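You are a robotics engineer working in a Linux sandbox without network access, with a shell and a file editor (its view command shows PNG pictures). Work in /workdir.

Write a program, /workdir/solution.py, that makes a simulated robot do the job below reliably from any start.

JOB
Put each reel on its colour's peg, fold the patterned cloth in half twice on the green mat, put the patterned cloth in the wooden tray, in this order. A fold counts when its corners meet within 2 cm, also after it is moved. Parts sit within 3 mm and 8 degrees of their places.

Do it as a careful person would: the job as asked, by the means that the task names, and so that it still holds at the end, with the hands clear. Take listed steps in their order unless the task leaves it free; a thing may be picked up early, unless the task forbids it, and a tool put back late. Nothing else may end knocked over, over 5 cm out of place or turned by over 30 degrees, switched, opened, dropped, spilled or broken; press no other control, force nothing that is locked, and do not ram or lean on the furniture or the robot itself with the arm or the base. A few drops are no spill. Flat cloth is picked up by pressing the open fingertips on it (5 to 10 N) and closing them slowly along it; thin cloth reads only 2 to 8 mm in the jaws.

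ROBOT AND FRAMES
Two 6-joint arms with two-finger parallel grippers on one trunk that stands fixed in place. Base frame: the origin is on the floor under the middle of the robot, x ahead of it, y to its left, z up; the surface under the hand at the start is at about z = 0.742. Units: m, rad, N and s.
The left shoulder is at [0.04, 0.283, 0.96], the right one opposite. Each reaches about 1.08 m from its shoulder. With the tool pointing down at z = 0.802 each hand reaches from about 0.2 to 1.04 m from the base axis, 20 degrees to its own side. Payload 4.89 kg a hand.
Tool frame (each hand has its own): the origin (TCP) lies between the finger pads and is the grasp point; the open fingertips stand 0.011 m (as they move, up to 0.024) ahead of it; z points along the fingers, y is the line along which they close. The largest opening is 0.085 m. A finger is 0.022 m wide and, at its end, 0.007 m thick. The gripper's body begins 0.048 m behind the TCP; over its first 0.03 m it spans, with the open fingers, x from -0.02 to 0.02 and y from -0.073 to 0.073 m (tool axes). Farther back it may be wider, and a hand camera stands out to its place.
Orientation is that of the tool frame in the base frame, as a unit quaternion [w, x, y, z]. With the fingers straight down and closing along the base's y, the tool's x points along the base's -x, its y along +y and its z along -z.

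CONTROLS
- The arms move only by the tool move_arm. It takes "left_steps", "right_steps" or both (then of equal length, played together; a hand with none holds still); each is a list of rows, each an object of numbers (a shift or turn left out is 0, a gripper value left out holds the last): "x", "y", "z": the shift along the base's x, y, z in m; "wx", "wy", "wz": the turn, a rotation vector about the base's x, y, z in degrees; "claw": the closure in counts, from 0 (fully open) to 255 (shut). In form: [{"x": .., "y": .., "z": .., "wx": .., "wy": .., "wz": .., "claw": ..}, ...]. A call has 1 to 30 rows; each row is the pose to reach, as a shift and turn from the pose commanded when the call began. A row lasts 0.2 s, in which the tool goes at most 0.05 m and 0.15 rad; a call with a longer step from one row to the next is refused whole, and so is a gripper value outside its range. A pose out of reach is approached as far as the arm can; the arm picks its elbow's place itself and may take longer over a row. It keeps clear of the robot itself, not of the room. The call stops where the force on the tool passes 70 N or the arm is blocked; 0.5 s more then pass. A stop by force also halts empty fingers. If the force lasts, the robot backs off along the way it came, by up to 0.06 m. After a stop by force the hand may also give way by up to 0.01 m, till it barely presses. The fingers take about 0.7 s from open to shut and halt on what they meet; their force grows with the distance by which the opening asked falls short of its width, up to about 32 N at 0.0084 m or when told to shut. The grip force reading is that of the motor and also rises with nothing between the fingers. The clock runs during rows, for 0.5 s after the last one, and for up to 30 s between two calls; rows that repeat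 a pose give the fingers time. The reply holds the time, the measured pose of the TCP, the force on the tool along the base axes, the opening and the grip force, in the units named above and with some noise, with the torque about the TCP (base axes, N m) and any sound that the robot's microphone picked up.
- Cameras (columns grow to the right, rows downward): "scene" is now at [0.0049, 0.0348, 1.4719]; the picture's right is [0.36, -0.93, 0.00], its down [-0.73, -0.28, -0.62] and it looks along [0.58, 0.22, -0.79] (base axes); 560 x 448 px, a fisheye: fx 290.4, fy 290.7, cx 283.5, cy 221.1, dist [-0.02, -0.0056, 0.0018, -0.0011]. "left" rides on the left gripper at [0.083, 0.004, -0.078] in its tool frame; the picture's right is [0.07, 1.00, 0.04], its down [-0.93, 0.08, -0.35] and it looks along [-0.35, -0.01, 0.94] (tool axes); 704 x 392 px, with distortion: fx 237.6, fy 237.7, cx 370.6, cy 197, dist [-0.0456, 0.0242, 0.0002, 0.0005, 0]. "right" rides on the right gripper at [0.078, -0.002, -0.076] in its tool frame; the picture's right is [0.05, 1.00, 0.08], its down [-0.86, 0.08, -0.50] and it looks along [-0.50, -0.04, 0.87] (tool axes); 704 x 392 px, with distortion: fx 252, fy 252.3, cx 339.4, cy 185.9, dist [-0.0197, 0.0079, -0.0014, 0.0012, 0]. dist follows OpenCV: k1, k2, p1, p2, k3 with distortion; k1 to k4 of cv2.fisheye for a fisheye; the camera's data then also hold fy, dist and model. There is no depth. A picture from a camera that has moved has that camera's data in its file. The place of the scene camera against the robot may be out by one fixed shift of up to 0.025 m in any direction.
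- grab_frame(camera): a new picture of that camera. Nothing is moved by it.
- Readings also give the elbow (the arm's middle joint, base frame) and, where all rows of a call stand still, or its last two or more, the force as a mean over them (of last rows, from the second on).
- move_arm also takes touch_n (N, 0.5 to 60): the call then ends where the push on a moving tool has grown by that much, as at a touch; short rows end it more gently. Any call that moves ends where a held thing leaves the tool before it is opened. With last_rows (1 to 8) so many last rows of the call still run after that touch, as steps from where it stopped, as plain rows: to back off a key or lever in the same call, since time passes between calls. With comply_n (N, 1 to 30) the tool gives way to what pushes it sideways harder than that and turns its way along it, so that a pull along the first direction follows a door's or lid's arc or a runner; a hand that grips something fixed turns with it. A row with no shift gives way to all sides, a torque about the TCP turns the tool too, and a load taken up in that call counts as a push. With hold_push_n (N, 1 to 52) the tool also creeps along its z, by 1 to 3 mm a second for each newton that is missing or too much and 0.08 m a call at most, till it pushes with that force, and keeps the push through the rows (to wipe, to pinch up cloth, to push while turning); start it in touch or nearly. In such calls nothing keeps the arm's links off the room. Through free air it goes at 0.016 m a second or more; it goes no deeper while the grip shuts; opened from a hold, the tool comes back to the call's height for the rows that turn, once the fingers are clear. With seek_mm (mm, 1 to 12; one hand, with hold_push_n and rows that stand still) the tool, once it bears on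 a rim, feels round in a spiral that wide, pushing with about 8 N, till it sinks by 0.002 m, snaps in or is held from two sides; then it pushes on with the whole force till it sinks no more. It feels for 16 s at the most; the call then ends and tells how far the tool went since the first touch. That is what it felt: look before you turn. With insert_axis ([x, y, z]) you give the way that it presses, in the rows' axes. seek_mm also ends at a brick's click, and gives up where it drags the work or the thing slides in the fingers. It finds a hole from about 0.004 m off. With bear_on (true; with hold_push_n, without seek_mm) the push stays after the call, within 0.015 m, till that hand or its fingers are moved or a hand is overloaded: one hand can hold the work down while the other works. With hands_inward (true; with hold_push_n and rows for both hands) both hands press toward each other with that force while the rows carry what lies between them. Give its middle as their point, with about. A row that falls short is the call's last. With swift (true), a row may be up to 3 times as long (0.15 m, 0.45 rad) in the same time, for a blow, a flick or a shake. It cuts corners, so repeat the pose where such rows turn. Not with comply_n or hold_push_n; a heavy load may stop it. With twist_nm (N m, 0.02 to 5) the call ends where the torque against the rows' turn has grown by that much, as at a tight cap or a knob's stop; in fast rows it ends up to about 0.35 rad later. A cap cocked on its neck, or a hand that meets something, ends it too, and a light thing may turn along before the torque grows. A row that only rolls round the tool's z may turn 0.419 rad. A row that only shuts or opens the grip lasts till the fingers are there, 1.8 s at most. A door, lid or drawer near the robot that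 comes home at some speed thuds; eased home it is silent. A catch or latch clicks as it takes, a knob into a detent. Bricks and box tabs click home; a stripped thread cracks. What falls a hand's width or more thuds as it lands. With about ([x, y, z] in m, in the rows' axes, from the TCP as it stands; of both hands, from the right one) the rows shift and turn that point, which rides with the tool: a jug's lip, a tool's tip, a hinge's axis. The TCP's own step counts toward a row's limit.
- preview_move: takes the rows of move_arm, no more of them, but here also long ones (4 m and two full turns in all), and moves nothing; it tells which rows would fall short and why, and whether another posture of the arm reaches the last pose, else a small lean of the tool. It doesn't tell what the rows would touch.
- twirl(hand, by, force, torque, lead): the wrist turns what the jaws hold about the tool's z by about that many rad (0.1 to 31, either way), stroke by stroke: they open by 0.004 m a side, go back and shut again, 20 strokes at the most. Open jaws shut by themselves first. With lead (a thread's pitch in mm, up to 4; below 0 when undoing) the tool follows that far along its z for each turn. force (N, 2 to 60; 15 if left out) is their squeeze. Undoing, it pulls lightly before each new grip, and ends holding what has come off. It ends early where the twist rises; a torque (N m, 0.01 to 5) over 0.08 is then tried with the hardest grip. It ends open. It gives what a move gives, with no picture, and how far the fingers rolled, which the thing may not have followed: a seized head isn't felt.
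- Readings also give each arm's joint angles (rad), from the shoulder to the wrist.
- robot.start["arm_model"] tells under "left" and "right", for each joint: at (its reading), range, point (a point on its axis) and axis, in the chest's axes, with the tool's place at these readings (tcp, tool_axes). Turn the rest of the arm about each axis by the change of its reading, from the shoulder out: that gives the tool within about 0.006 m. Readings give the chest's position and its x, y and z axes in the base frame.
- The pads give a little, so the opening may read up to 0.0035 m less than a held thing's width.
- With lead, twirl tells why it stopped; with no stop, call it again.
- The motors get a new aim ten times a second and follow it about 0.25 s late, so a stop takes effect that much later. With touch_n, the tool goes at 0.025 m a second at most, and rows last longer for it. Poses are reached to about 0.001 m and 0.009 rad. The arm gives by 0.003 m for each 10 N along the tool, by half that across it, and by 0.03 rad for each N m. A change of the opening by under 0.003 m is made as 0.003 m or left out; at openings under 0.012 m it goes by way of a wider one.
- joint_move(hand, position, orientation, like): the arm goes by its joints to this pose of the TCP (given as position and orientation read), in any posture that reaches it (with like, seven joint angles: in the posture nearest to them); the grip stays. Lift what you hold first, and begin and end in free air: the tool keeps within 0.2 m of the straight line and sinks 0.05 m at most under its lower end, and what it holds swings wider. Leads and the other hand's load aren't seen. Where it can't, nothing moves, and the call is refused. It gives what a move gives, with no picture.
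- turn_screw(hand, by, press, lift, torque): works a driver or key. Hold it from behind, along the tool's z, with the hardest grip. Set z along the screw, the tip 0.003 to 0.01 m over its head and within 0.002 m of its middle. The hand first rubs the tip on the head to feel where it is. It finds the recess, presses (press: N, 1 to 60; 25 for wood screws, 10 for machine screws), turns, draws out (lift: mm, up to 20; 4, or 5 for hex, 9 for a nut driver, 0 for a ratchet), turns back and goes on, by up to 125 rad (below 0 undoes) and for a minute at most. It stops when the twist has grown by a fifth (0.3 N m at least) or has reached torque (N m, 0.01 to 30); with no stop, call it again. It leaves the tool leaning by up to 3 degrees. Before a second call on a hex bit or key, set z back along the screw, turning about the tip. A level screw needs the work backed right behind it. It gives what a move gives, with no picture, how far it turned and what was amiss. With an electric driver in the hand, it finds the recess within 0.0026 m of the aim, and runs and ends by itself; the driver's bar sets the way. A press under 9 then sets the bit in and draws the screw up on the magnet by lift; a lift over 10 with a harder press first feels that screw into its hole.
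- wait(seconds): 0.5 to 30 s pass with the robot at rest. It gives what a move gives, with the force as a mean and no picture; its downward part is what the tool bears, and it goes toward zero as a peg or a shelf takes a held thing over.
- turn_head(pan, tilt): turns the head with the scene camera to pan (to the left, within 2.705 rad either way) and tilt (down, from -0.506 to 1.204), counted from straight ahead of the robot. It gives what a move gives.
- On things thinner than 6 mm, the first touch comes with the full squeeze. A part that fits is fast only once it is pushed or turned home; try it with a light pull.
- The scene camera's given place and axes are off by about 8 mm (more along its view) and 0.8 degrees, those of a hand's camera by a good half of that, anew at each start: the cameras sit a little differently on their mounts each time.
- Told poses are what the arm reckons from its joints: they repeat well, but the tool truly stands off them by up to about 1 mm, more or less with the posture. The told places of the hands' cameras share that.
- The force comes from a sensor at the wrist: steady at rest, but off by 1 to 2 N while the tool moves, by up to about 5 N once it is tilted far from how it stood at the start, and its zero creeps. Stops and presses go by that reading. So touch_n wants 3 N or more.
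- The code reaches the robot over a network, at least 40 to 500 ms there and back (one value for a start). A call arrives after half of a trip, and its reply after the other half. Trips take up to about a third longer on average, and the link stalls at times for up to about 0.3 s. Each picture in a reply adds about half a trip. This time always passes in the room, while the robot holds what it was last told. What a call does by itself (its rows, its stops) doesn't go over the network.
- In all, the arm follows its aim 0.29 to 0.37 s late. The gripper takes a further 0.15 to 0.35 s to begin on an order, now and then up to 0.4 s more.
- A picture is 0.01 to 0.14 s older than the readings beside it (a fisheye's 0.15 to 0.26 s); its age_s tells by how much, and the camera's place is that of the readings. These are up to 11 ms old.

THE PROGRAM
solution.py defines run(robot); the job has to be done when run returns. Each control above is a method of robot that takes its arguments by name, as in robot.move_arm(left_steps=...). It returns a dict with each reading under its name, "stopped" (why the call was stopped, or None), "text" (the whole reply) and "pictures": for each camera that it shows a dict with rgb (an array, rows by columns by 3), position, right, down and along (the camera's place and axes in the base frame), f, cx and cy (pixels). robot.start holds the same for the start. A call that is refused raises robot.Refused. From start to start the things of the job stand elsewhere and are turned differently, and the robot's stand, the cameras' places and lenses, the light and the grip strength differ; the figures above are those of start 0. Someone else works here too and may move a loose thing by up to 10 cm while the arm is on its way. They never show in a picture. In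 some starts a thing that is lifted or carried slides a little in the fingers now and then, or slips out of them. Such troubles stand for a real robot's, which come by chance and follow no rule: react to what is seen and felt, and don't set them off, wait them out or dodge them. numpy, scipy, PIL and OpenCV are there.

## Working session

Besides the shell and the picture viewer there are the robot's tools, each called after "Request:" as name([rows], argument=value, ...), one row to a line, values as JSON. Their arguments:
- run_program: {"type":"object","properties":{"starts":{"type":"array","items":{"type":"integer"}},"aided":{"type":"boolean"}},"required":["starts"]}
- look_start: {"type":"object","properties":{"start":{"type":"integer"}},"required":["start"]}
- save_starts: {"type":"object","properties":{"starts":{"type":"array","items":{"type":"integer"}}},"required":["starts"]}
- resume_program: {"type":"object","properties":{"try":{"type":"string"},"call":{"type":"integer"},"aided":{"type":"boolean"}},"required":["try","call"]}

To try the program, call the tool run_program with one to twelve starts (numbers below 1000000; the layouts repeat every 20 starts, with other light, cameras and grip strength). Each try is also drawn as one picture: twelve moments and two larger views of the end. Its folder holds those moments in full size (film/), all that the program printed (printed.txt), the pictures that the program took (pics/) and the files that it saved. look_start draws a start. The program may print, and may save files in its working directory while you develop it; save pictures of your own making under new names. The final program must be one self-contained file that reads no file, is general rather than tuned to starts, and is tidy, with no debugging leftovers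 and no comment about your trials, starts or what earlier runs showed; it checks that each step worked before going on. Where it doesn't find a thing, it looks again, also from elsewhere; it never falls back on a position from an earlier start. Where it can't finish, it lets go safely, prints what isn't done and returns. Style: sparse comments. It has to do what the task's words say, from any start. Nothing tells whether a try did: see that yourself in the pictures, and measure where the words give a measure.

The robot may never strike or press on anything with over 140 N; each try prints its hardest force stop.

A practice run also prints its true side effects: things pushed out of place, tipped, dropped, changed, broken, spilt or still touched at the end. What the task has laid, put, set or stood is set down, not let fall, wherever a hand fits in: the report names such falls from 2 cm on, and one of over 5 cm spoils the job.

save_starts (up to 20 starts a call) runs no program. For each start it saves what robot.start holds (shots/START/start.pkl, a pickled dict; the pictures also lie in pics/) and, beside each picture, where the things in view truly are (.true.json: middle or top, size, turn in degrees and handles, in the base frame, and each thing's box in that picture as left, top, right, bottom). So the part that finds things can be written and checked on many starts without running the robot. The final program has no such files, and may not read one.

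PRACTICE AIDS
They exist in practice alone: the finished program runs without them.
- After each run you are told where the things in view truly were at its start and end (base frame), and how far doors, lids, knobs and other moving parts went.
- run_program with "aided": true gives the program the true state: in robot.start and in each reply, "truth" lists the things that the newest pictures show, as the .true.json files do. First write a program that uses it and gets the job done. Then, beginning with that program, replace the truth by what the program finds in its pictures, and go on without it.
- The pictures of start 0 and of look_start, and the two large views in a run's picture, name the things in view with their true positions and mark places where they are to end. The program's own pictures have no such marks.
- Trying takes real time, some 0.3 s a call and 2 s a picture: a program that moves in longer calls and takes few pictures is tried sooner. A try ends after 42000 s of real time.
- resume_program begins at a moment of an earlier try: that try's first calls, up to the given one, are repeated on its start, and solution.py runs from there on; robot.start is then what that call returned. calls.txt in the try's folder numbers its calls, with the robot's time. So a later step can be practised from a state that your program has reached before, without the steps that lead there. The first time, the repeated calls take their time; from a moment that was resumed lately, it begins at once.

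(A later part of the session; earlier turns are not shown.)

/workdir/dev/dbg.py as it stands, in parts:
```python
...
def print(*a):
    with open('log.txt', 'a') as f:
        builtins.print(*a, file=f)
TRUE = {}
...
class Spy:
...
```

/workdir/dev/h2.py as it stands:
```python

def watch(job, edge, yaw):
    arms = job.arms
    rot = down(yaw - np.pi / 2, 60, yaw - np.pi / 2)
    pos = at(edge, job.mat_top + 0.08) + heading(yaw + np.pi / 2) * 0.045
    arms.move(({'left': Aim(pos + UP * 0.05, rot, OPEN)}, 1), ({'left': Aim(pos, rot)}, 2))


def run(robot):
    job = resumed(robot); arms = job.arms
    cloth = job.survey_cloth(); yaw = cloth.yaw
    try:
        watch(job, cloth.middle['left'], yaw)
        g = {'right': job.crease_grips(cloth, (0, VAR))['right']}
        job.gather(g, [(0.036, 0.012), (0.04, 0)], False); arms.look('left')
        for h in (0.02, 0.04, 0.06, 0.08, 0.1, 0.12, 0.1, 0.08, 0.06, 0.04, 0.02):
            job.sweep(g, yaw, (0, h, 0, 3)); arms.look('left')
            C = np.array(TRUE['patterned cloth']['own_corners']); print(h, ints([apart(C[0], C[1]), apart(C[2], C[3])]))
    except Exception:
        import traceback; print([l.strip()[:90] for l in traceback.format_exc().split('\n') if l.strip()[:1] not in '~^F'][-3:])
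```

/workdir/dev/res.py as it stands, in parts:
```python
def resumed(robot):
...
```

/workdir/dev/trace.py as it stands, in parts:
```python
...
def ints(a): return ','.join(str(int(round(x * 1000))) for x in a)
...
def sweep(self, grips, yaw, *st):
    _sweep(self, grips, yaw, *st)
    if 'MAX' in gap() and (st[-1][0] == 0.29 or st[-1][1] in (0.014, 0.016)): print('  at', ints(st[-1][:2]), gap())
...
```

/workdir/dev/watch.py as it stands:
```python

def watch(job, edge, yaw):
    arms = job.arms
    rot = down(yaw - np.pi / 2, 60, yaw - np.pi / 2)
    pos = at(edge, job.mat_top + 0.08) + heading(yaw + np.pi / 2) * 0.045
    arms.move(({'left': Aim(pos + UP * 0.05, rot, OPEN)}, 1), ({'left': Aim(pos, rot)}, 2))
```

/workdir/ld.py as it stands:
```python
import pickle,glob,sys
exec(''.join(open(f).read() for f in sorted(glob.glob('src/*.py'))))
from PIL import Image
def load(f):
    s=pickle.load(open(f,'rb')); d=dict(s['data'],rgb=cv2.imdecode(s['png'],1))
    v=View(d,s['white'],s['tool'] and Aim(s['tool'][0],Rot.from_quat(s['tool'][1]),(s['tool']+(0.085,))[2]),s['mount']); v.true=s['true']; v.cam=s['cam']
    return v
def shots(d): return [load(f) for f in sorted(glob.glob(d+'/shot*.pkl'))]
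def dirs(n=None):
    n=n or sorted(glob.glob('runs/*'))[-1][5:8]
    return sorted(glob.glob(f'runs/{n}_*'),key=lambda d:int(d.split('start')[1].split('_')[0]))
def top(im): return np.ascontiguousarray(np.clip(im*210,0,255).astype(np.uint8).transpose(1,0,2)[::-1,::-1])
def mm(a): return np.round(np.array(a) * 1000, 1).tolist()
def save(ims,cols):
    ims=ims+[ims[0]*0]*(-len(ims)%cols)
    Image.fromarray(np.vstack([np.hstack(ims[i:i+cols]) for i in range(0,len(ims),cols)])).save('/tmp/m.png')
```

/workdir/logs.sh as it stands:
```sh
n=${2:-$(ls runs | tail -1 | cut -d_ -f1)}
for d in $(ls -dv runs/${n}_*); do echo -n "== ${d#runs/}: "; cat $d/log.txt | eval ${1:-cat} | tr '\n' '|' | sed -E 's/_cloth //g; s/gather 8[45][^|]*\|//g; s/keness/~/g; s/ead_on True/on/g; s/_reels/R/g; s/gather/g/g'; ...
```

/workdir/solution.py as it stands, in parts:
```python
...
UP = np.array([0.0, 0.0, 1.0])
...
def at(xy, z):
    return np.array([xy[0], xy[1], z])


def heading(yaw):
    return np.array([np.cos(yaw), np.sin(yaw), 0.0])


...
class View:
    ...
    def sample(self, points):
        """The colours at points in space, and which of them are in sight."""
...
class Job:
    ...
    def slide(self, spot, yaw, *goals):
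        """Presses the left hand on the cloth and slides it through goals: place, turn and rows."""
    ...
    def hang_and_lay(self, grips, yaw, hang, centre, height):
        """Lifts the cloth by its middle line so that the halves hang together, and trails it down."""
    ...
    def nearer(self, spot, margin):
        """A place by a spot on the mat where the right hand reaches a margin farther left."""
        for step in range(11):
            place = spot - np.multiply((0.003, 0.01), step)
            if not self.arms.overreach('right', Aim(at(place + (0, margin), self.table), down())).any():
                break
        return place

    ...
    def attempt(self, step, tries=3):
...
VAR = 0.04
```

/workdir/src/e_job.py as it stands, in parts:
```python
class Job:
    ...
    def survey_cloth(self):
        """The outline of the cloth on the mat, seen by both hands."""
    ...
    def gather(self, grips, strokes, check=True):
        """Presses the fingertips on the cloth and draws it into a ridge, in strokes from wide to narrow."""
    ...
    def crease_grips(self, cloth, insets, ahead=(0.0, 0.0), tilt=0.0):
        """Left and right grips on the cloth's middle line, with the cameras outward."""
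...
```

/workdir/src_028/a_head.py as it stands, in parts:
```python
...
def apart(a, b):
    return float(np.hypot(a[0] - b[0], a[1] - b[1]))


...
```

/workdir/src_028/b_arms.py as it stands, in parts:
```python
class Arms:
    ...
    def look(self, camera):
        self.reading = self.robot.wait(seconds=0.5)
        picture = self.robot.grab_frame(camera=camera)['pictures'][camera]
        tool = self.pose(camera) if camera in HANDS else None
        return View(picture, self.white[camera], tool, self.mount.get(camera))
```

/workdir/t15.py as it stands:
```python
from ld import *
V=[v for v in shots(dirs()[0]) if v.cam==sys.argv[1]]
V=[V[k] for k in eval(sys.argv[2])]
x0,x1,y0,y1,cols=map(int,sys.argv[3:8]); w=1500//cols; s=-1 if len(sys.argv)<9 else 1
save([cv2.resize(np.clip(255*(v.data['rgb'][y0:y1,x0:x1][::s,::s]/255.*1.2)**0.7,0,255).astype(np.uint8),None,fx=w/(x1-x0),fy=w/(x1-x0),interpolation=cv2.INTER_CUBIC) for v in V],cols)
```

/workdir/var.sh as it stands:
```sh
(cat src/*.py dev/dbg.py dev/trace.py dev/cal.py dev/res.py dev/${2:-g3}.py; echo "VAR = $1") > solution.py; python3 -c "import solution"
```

View /tmp/m.png

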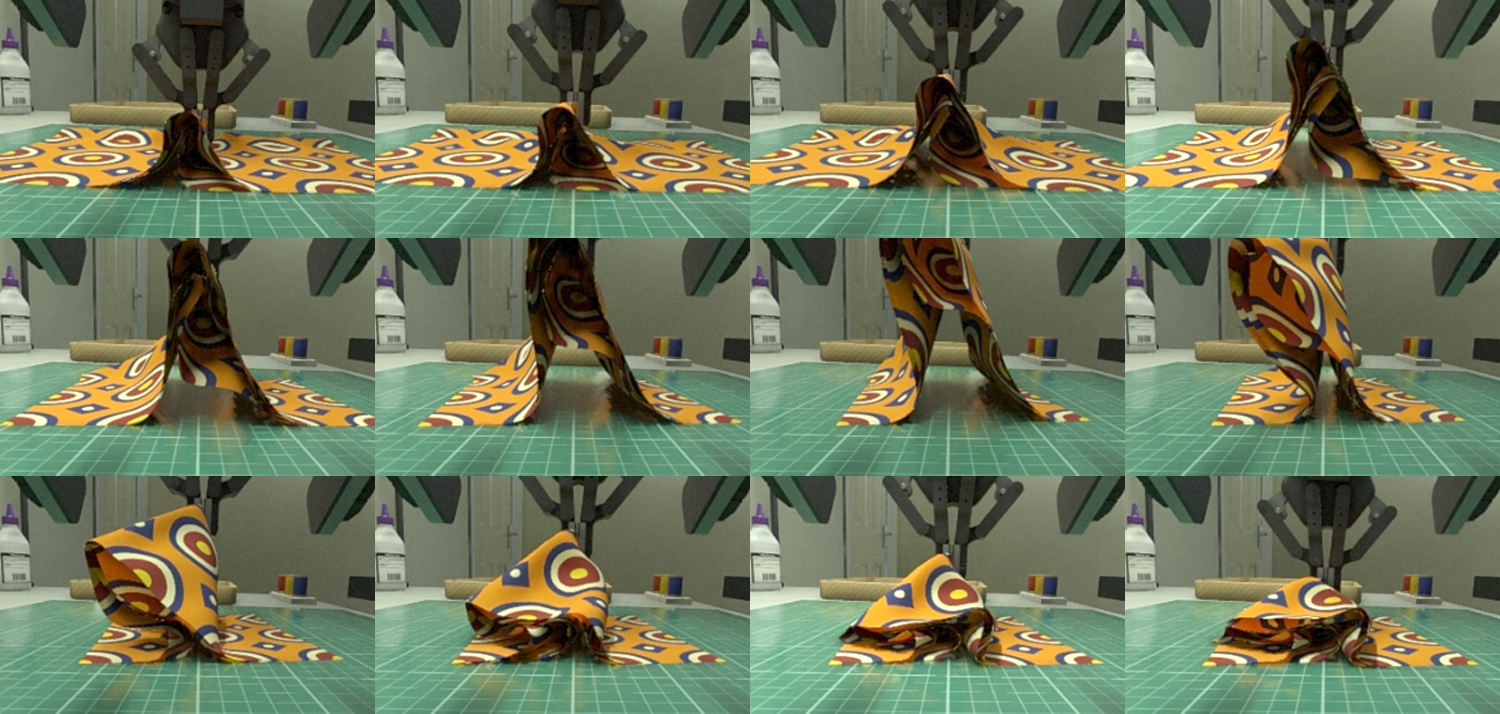

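```bash
cd /workdir && ls runs/015_start11; for r in 013 014 015 016; do grep -l "lift" runs/${r}_start11/*.txt | head -2; done; for r in 013 014 015 016; do if grep -q "0.075, 0.06" runs/${r}_start11/*.py 2>/dev/null; then echo "e16 is $r"; for s in 11 31 51 71 91 111; do echo -n "$s: "; cat runs/${r}_start$s/printed.txt | tail -6 | cut -c1-130 | tr '\n' '|'; echo; done; fi; done; ls -la --time-style=full-iso dev/e1[4-7].py | cut -c30-; ls -ld --time-style=full-iso runs/01[2-8]_start11 | cut -c30-
```

```text
calls.txt
film
film.png
log.txt
pics
printed.txt
solution.py
runs/013_start11/log.txt
runs/014_start11/log.txt
runs/015_start11/log.txt
runs/016_start11/log.txt
 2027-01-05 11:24:36.850529925 +0000 dev/e14.py
 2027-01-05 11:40:11.454574605 +0000 dev/e15.py
 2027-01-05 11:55:19.842618031 +0000 dev/e16.py
 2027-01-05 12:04:10.987389567 +0000 dev/e17.py
 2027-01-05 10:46:21.014420169 +0000 runs/012_start11
 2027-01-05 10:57:48.234453023 +0000 runs/013_start11
 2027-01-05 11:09:18.730486033 +0000 runs/014_start11
 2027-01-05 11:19:49.190516173 +0000 runs/015_start11
 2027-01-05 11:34:38.478558686 +0000 runs/016_start11
 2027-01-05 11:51:08.418606012 +0000 runs/017_start11
 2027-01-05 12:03:39.842641934 +0000 runs/018_start11
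```

```bash
cd /workdir && for s in 11 31 51 71 91 111; do echo -n "$s: "; cat runs/018_start$s/log.txt | tail -6 | cut -c1-110 | tr '\n' '|'; echo; done; ls runs/018_start11/pics | tr '\n' ' '; python3 - <<'EOF'
import glob,cv2,numpy as np
rows=[]
for s in (11,31,51,71,91,111):
    f=sorted(glob.glob(f'/workdir/runs/018_start{s}/pics/*left.png'))[-3:]
    rows.append(np.vstack([cv2.resize(cv2.imread(x)[20:380,170:570],(250,225)) for x in f]))
cv2.imwrite('/tmp/m.png',np.hstack(rows))
EOF
```

```text
11: pinch 86.4 op 0.0852 0.0024 [[810 93 743] [487 91 743] [486 91 742] [810 91 742]] 0.43 0.778  |left 101.0 op 0.0024 0.0024 [[775 125 742] [517 118 743] [511 117 742] [778 119 742]] 0.39 0.777  |lift 103.4 op 0.0024 0.0024 [[671 121 814] [643 107 796] [646 104 787] [671 112 809]] 0.08 0.965  |ready 105.4 op 0.0024 0.0024 [[884 110 819] [865 93 796] [872 89 788] [879 99 812]] 0.09 0.965  |off 112.4 op 0.0852 0.0848 [[677 123 743] [690 106 742] [701 101 743] [681 114 743]] 0.25 0.773  |f1 [-4, 9] [-11, 5] f2 [-13, 17] [-20, 13] max 32|
31: pinch 92.8 op 0.0852 0.002 [[812 92 743] [493 98 742] [491 96 742] [811 92 742]] 0.43 0.777  |left 99.2 op 0.0016 0.002 [[797 100 743] [507 108 742] [504 105 742] [797 99 742]] 0.4 0.799  |lift 101.6 op 0.0016 0.002 [[669 105 788] [635 96 783] [641 73 768] [669 103 785]] 0.08 0.966  |ready 103.6 op 0.0016 0.0016 [[885 93 796] [853 90 784] [870 78 776] [878 90 791]] 0.09 0.961  |off 110.7 op 0.0852 0.0852 [[704 102 743] [704 93 742] [717 85 742] [705 100 742]] 0.26 0.771  |f1 [-1, 2] [-13, 8] f2 [0, 9] [-12, 15] max 21|
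51: pinch 70.1 op 0.0853 0.002 [[814 87 742] [487 85 743] [484 83 742] [812 90 742]] 0.43 0.778  |left 77.9 op 0.002 0.002 [[781 98 742] [517 91 742] [515 90 742] [778 99 742]] 0.35 0.826  |lift 80.9 op 0.002 0.002 [[662 99 784] [632 83 779] [644 64 761] [641 98 783]] 0.08 0.964  |ready 83.7 op 0.002 0.002 [[858 89 788] [833 78 778] [851 57 760] [852 90 784]] 0.08 0.959  |off 92.0 op 0.0853 0.0853 [[704 102 743] [702 86 742] [725 67 742] [704 102 742]] 0.26 0.765  |f1 [0, 0] [-23, 19] f2 [2, 16] [-21, 35] max 40|
71: pinch 91.9 op 0.0852 0.0015 [[806 96 743] [502 110 742] [503 111 742] [809 89 742]] 0.42 0.783  |left 97.8 op 0.0015 0.0015 [[784 112 742] [509 111 743] [502 111 742] [806 91 742]] 0.41 0.801  |lift 100.2 op 0.0015 0.0015 [[660 106 789] [651 102 786] [579 26 742] [711 -42 742]] 0.12 0.966  |ready 102.2 op 0.0015 0.0015 [[879 90 795] [863 89 787] [807 45 742] [838 -53 742]] 0.14 0.963  |off 109.2 op 0.0852 0.0852 [[699 108 742] [696 89 742] [729 47 742] [705 -65 742]] 0.28 0.796  |f1 [-6, 173] [-33, 42] f2 [3, 19] [-24, -112] max 173|
91: pinch 69.9 op 0.0847 0.002 [[819 85 743] [487 89 743] [484 89 742] [819 84 742]] 0.44 0.773  |left 81.9 op 0.002 0.002 [[799 92 742] [514 102 743] [499 93 742] [802 86 742]] 0.4 0.807  |lift 85.0 op 0.002 0.002 [[671 92 780] [644 81 777] [641 46 747] [671 79 768]] 0.07 0.966  |ready 87.8 op 0.002 0.0015 [[860 79 782] [854 75 776] [851 41 745] [862 66 770]] 0.07 0.961  |off 95.5 op 0.0847 0.0851 [[712 93 742] [710 82 742] [742 47 742] [723 77 742]] 0.27 0.773  |f1 [-11, 16] [-32, 35] f2 [2, 11] [-19, 30] max 54|
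111: pinch 95.2 op 0.0851 0.0019 [[807 100 743] [507 121 742] [511 124 742] [809 94 742]] 0.42 0.773  |left 101.8 op 0.0016 0.0019 [[770 115 743] [536 119 742] [541 122 742] [773 107 742]] 0.34 0.83  |lift 104.2 op 0.0016 0.0019 [[679 119 797] [629 114 793] [627 100 786] [671 104 785]] 0.09 0.968  |ready 106.2 op 0.0016 0.0019 [[887 106 805] [841 102 792] [840 82 782] [883 86 788]] 0.09 0.964  |off 113.2 op 0.0851 0.0851 [[695 115 742] [698 104 742] [710 74 752] [708 94 745]] 0.26 0.769  |f1 [-13, 21] [-12, 30] f2 [-3, 11] [-2, 20] max 44|
000_left.json 000_left.png 000_right.json 000_right.png 000_scene.json 000_scene.png 031_left.json 031_left.png 035_left.json 035_left.png 037_left.json 037_left.png 040_left.json 040_left.png 042_left.json 042_left.png 
```

View /tmp/m.png

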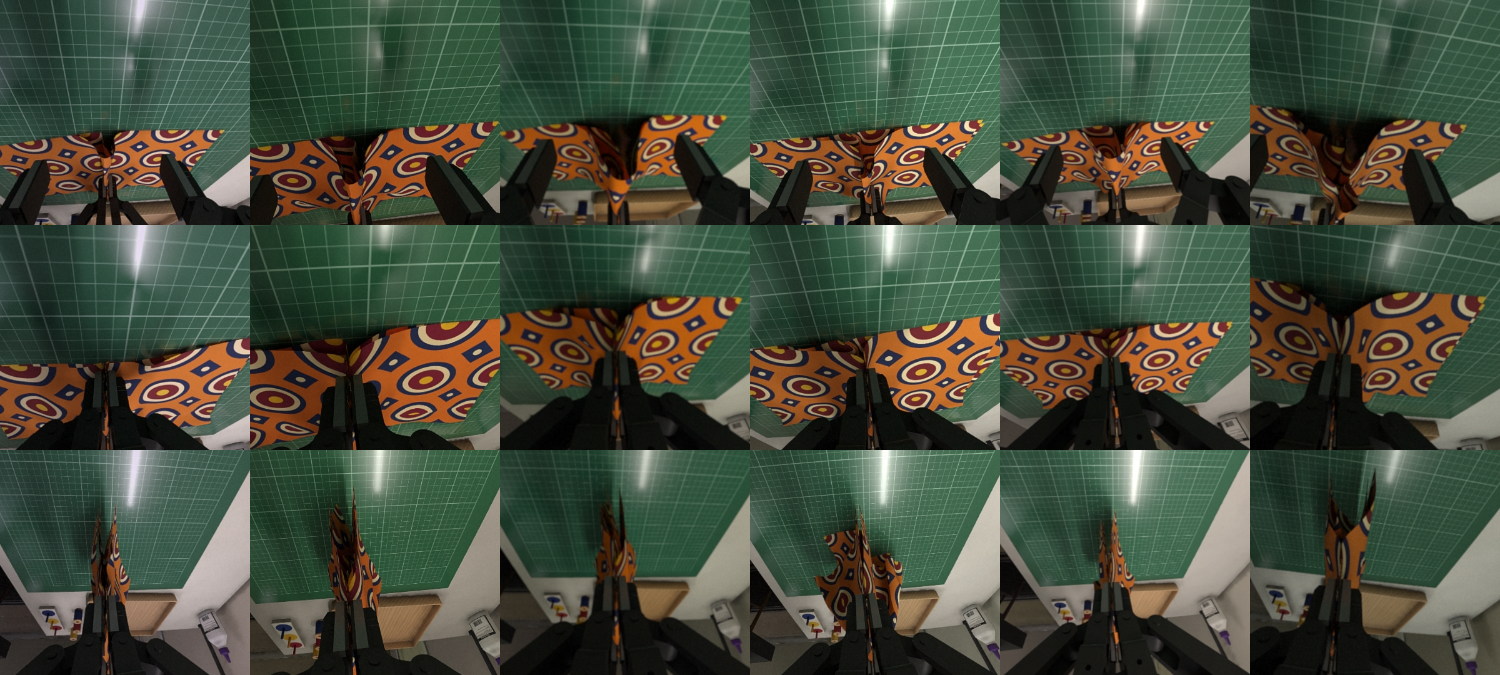

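```bash
cd /workdir && sed -i 's/for h in (0.02, .*):/for h in (0.01, 0.02, 0.03, 0.04, 0.05, 0.03, 0.005):/' dev/h2.py && bash var.sh 0.035 h2
```

```text
(no output)
```

Request:
resume_program(try="045_start1103", call=228, aided=true)

```text
start 1103: the program ran to its end; ended at 513 s after 38 calls; force stops 0; side effects: wax print is still touched; picture: runs/053_start1103/film.png
truly, at the start (base frame, m): blue thread reel middle [0.664, -0.271, 0.755], turned 95.0 degrees; yellow thread reel middle [0.63, -0.125, 0.755], turned -1.0 degrees; red thread reel middle [0.651, -0.188, 0.755], turned 104.0 degrees; patterned cloth middle [0.785, 0.15, 0.736], its own corners [[0.971, -0.022, 0.735], [0.96, 0.334, 0.735], [0.6, 0.324, 0.735], [0.612, -0.036, 0.735]], 100% lying open; green mat top [0.765, 0.145, 0.735], turned 92.0 degrees; order tray top [0.861, -0.249, 0.738], turned -99.0 degrees; reel holder middle [0.59, -0.267, 0.755], turned -78.0 degrees; wooden tray middle [0.861, -0.249, 0.748], turned -99.0 degrees
truly, at the end (base frame, m): blue thread reel middle [0.578, -0.207, 0.768], turned -153.0 degrees; yellow thread reel middle [0.59, -0.268, 0.768], turned -43.0 degrees; red thread reel middle [0.603, -0.328, 0.768], turned 98.0 degrees; patterned cloth middle [0.76, 0.126, 0.738], its own corners [[0.919, 0.215, 0.735], [0.587, 0.181, 0.735], [0.587, 0.177, 0.735], [0.923, 0.202, 0.735]], 43% lying open; green mat top [0.765, 0.145, 0.735], turned 92.0 degrees; teal t-shirt middle [0.734, 0.608, 0.759], its own corners (two of the hem, then the upper outer ends) [[0.752, 0.601, 0.734], [0.715, 0.658, 0.734], [0.692, 0.693, 0.738], [0.803, 0.538, 0.734]], the middle of its top edge [0.728, 0.723, 0.734], 24%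 lying open; wooden tray middle [0.861, -0.249, 0.748], turned -99.0 degrees; glue bottle middle [1.026, 0.523, 0.82], turned -136.0 degrees; reel holder middle [0.59, -0.267, 0.755], turned -78.0 degrees
```

```bash
cd /workdir && bash logs.sh; python3 t15.py left "range(1,9)" 250 490 110 260 4
```

```text
== 053_start1103: 177,354,174,358 0.97 f1 -1,8 0,4|0.01 333,335|0.02 330,333|0.03 326,329|0.04 316,320|0.05 307,309|0.03 319,322|0.005 334,337|
```

View /tmp/m.png

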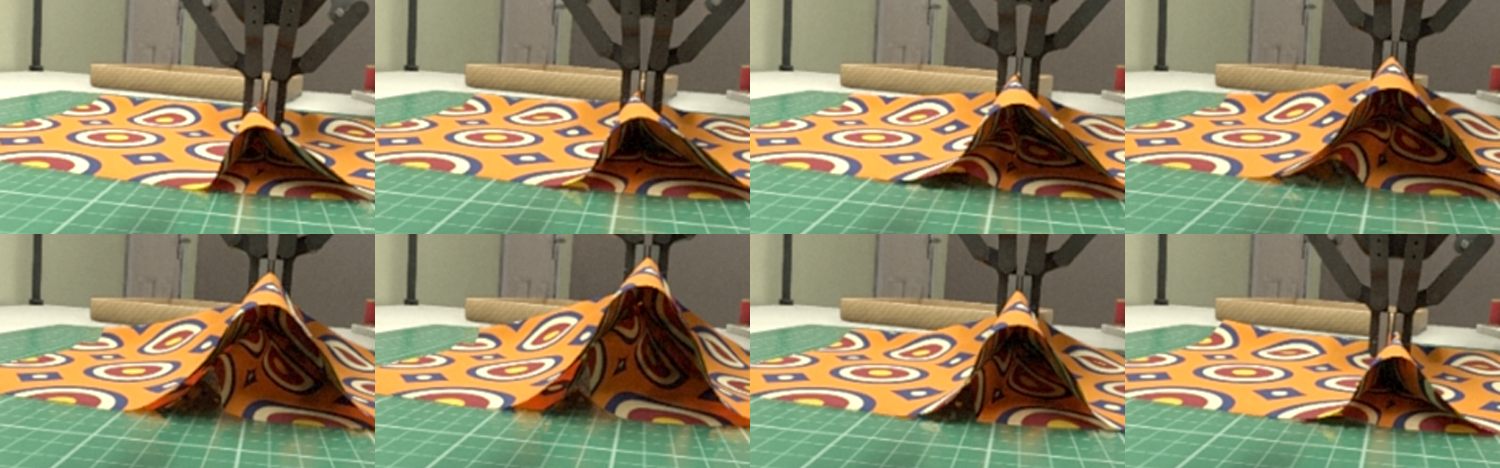

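```bash
cd /workdir && (cat dev/watch.py; cat <<'EOF'

def run(robot):
    job = resumed(robot); arms = job.arms
    cloth = job.survey_cloth(); yaw = cloth.yaw
    try:
        watch(job, cloth.middle['left'], yaw)
        for inset, strokes in VAR:
            g = {'right': job.crease_grips(cloth, (0, inset))['right']}
            job.gather(g, strokes, False); job.sweep(g, yaw, (0, 0.04, 0, 2)); arms.look('left')
            C = np.array(TRUE['patterned cloth']['own_corners']); print(inset, ints([apart(C[0], C[1]), apart(C[2], C[3])]))
    except Exception:
        import traceback; print([l.strip()[:90] for l in traceback.format_exc().split('\n') if l.strip()[:1] not in '~^F'][-3:])
EOF
) > dev/h3.py && bash var.sh "[(i,[(0.04,0.012)]) for i in (0.012,0.04,0.068,0.096,0.124,0.15)]" h3
```

```text
(no output)
```

Request:
resume_program(try="045_start1103", call=228, aided=true)

```text
start 1103: the program ran to its end; ended at 583 s after 45 calls; force stops 0; side effects: none; picture: runs/054_start1103/film.png
truly, at the start (base frame, m): blue thread reel middle [0.664, -0.271, 0.755], turned 95.0 degrees; yellow thread reel middle [0.63, -0.125, 0.755], turned -1.0 degrees; red thread reel middle [0.651, -0.188, 0.755], turned 104.0 degrees; patterned cloth middle [0.785, 0.15, 0.736], its own corners [[0.971, -0.022, 0.735], [0.96, 0.334, 0.735], [0.6, 0.324, 0.735], [0.612, -0.036, 0.735]], 100% lying open; green mat top [0.765, 0.145, 0.735], turned 92.0 degrees; order tray top [0.861, -0.249, 0.738], turned -99.0 degrees; reel holder middle [0.59, -0.267, 0.755], turned -78.0 degrees; wooden tray middle [0.861, -0.249, 0.748], turned -99.0 degrees
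truly, at the end (base frame, m): blue thread reel middle [0.578, -0.207, 0.768], turned -153.0 degrees; yellow thread reel middle [0.59, -0.268, 0.768], turned -43.0 degrees; red thread reel middle [0.603, -0.328, 0.768], turned 98.0 degrees; patterned cloth middle [0.755, 0.14, 0.74], its own corners [[0.879, 0.238, 0.736], [0.626, 0.232, 0.736], [0.627, 0.231, 0.735], [0.877, 0.231, 0.735]], 38% lying open; green mat top [0.765, 0.145, 0.735], turned 92.0 degrees; teal t-shirt middle [0.734, 0.608, 0.759], its own corners (two of the hem, then the upper outer ends) [[0.752, 0.601, 0.734], [0.715, 0.658, 0.734], [0.692, 0.693, 0.738], [0.803, 0.538, 0.734]], the middle of its top edge [0.728, 0.723, 0.734], 24% lying open; glue bottle middle [1.026, 0.523, 0.82], turned -136.0 degrees; wooden tray middle [0.861, -0.249, 0.748], turned -99.0 degrees
```

```bash
cd /workdir && bash logs.sh; python3 t15.py left "range(1,7)" 240 390 120 220 3
```

```text
== 054_start1103: 176,354,174,358 0.97 f1 -1,8 0,4|0.012 357,357|0.04 348,346|0.068 322,320|0.096 290,288|0.124 253,250|   REACH ['right hand out of reach, approached as far as the arm can: row 1 (row 1: joint 3 at its end (1 is at the shoulder); short by 0.012 m and 0.0 rad)'] [-0.286, 0.812, 0.0, 1.543, 1.95, 0.579, -2.04] [0.565, 1.429, 0.0, 0.073, 1.504, 1.569, -1.038]|['self.arms.move(*[({hand: above(hand, height) for hand in grips}, 2) for height in (0.08, 0', "raise Trouble('a pose is out of reach')", '<run_path>.Trouble: a pose is out of reach']|
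Traceback (most recent call last):
  File "/workdir/t15.py", line 3, in <module>
    V=[V[k] for k in eval(sys.argv[2])]
       ~^^^
IndexError: list index out of range
```

View /tmp/m.png

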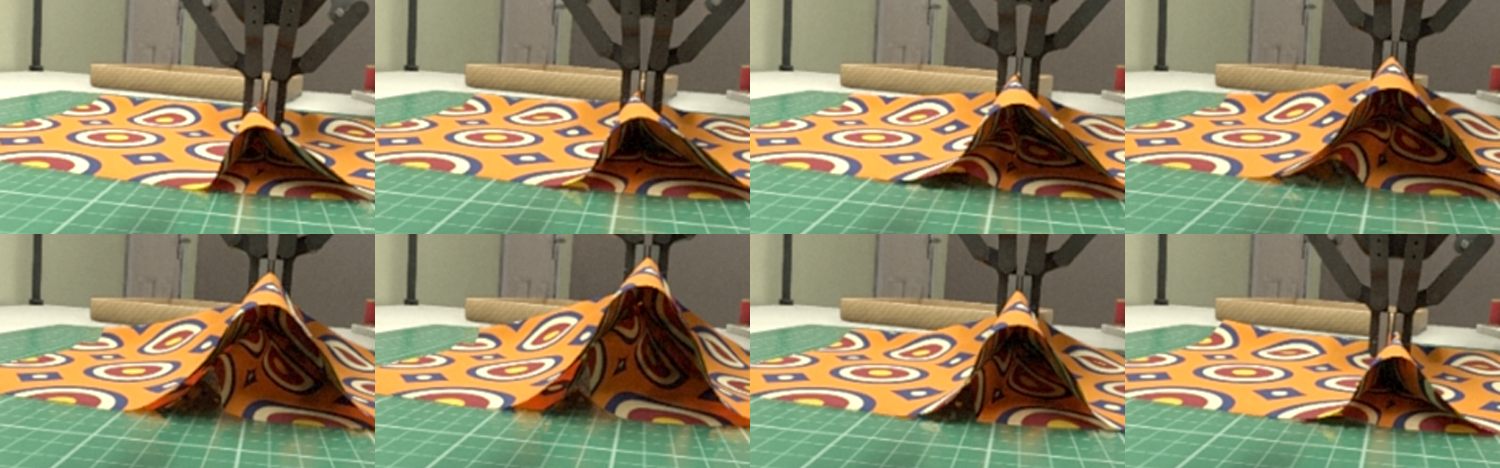

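```bash
cd /workdir && sed -i 's/V=\[V\[k\] for k in eval(sys.argv\[2\])\]/V=[V[k] for k in eval(sys.argv[2]) if k<len(V)]/' t15.py && python3 t15.py left "range(1,6)" 240 380 120 260 5
```

```text
(no output)
```

View /tmp/m.png

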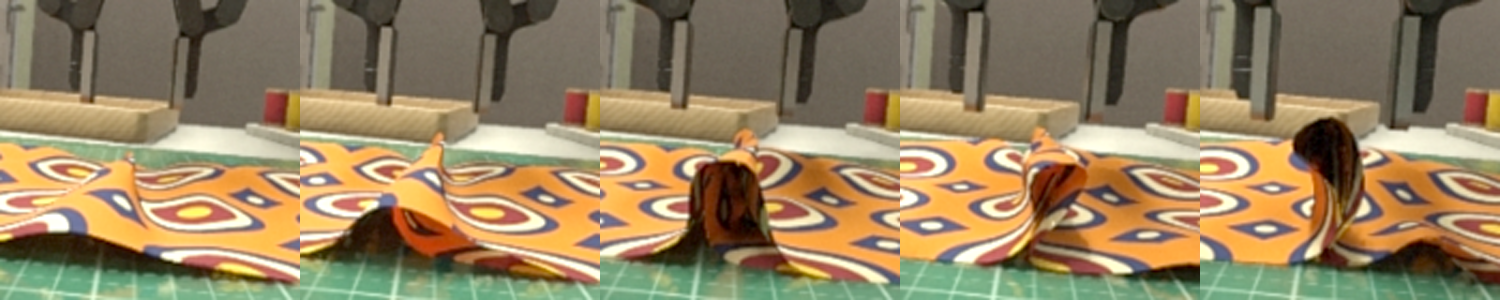

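```bash
cd /workdir && (cat dev/watch.py; cat <<'EOF'

def seed(job, seeds, tag):
    arms = job.arms
    cloth = job.survey_cloth(); yaw = cloth.yaw
    watch(job, cloth.middle['left'], yaw)
    for inset, strokes in seeds:
        g = {'right': job.crease_grips(cloth, (0, inset))['right']}
        job.gather(g, strokes, False)
        TRUE['tag'] = (tag, inset, at(cloth.middle['left'], job.mat_top)); arms.look('left'); del TRUE['tag']
    return cloth, job.survey_cloth()

def flatten(job, ridged):
    u = heading(ridged.yaw)[:2]; spot = ridged.middle['near'] + u * 0.05
    job.slide(spot, ridged.yaw + np.pi / 2, (spot - u * (job.cloth_size - ridged.length + 0.03), 0, 8))
    cloth = job.survey_cloth()
    job.slide(cloth.centre, cloth.yaw, (job.nearer(job.mat.centre, 0), job.mat.yaw - cloth.yaw, 8))

S = [(0.036, 0.012)]
VARS = dict(B=[(0.012, S), (0.075, [(0.04, 0.012)])], C=[(0.045, S), (0.045, [(0.04, 0.012)])], A=[(0.012, S), (0.05, S), (0.088, S)])
def run(robot):
    job = Job(Spy(robot))
    try:
        for step in (job.get_bearings, job.fold_first, job.turn_half): job.attempt(step)
        for tag, seeds in VARS.items():
            print(tag); cloth, ridged = seed(job, seeds, tag)
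            if tag != 'A': flatten(job, ridged)
        grips = job.crease_grips(ridged, (0.025, 0.028), (0.0005, 0.003), 4)
        job.gather(grips, [(0.05, 0)])
        job.sweep(grips, ridged.yaw, (0, 0.025, 0, 3))
        TRUE['tag'] = ('L', 0, at(ridged.middle['left'], job.mat_top)); job.arms.look('left'); del TRUE['tag']
        job.hang_and_lay(grips, ridged.yaw, ridged.length / 2 - 0.023, cloth.centre, 0.014)
        job.survey_cloth()
    except Exception:
        import traceback; print([l.strip()[:90] for l in traceback.format_exc().split('\n') if l.strip()[:1] not in '~^F'][-3:])
EOF
) > dev/h4.py && cat src/*.py dev/dbg.py dev/trace.py dev/h4.py > solution.py && python3 -c "import solution" && cat > t16.py <<'EOF'
from ld import *
# tagged views, centred on the tagged point
W=int(sys.argv[2]) if len(sys.argv)>2 else 125; H=int(W*0.8); tags=sys.argv[3] if len(sys.argv)>3 else 'ABCDEFL'
cols=[]
for d in dirs(sys.argv[1]):
    ims=[]
    for v in shots(d):
        if 'tag' not in v.true or v.true['tag'][0] not in tags: continue
        p=v.true['tag'][2]+UP*0.015; a=p-v.eye; a/=np.linalg.norm(a); r=np.cross(a,UP); r/=np.linalg.norm(r); dn=np.cross(a,r)
        X,Y=np.meshgrid(np.linspace(-.05,.05,W),np.linspace(-.04,.04,H)); v.tool=None
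        im=v.sample(p+X[...,None]*r+Y[...,None]*dn)[0]
        ims.append(np.uint8(255*np.clip(im/np.percentile(im,97),0,1)**0.6))
    if ims: cv2.putText(ims[0],d.split('start')[1],(2,12),0,0.45,(255,255,255),1)
    cols.append(ims)
n=max(map(len,cols)); Z=np.zeros((H,W,3),np.uint8); per=1500//W
save([np.vstack(c+[Z]*(n-len(c))) for c in cols],min(per,len(cols)))
EOF
```

```text
(no output)
```

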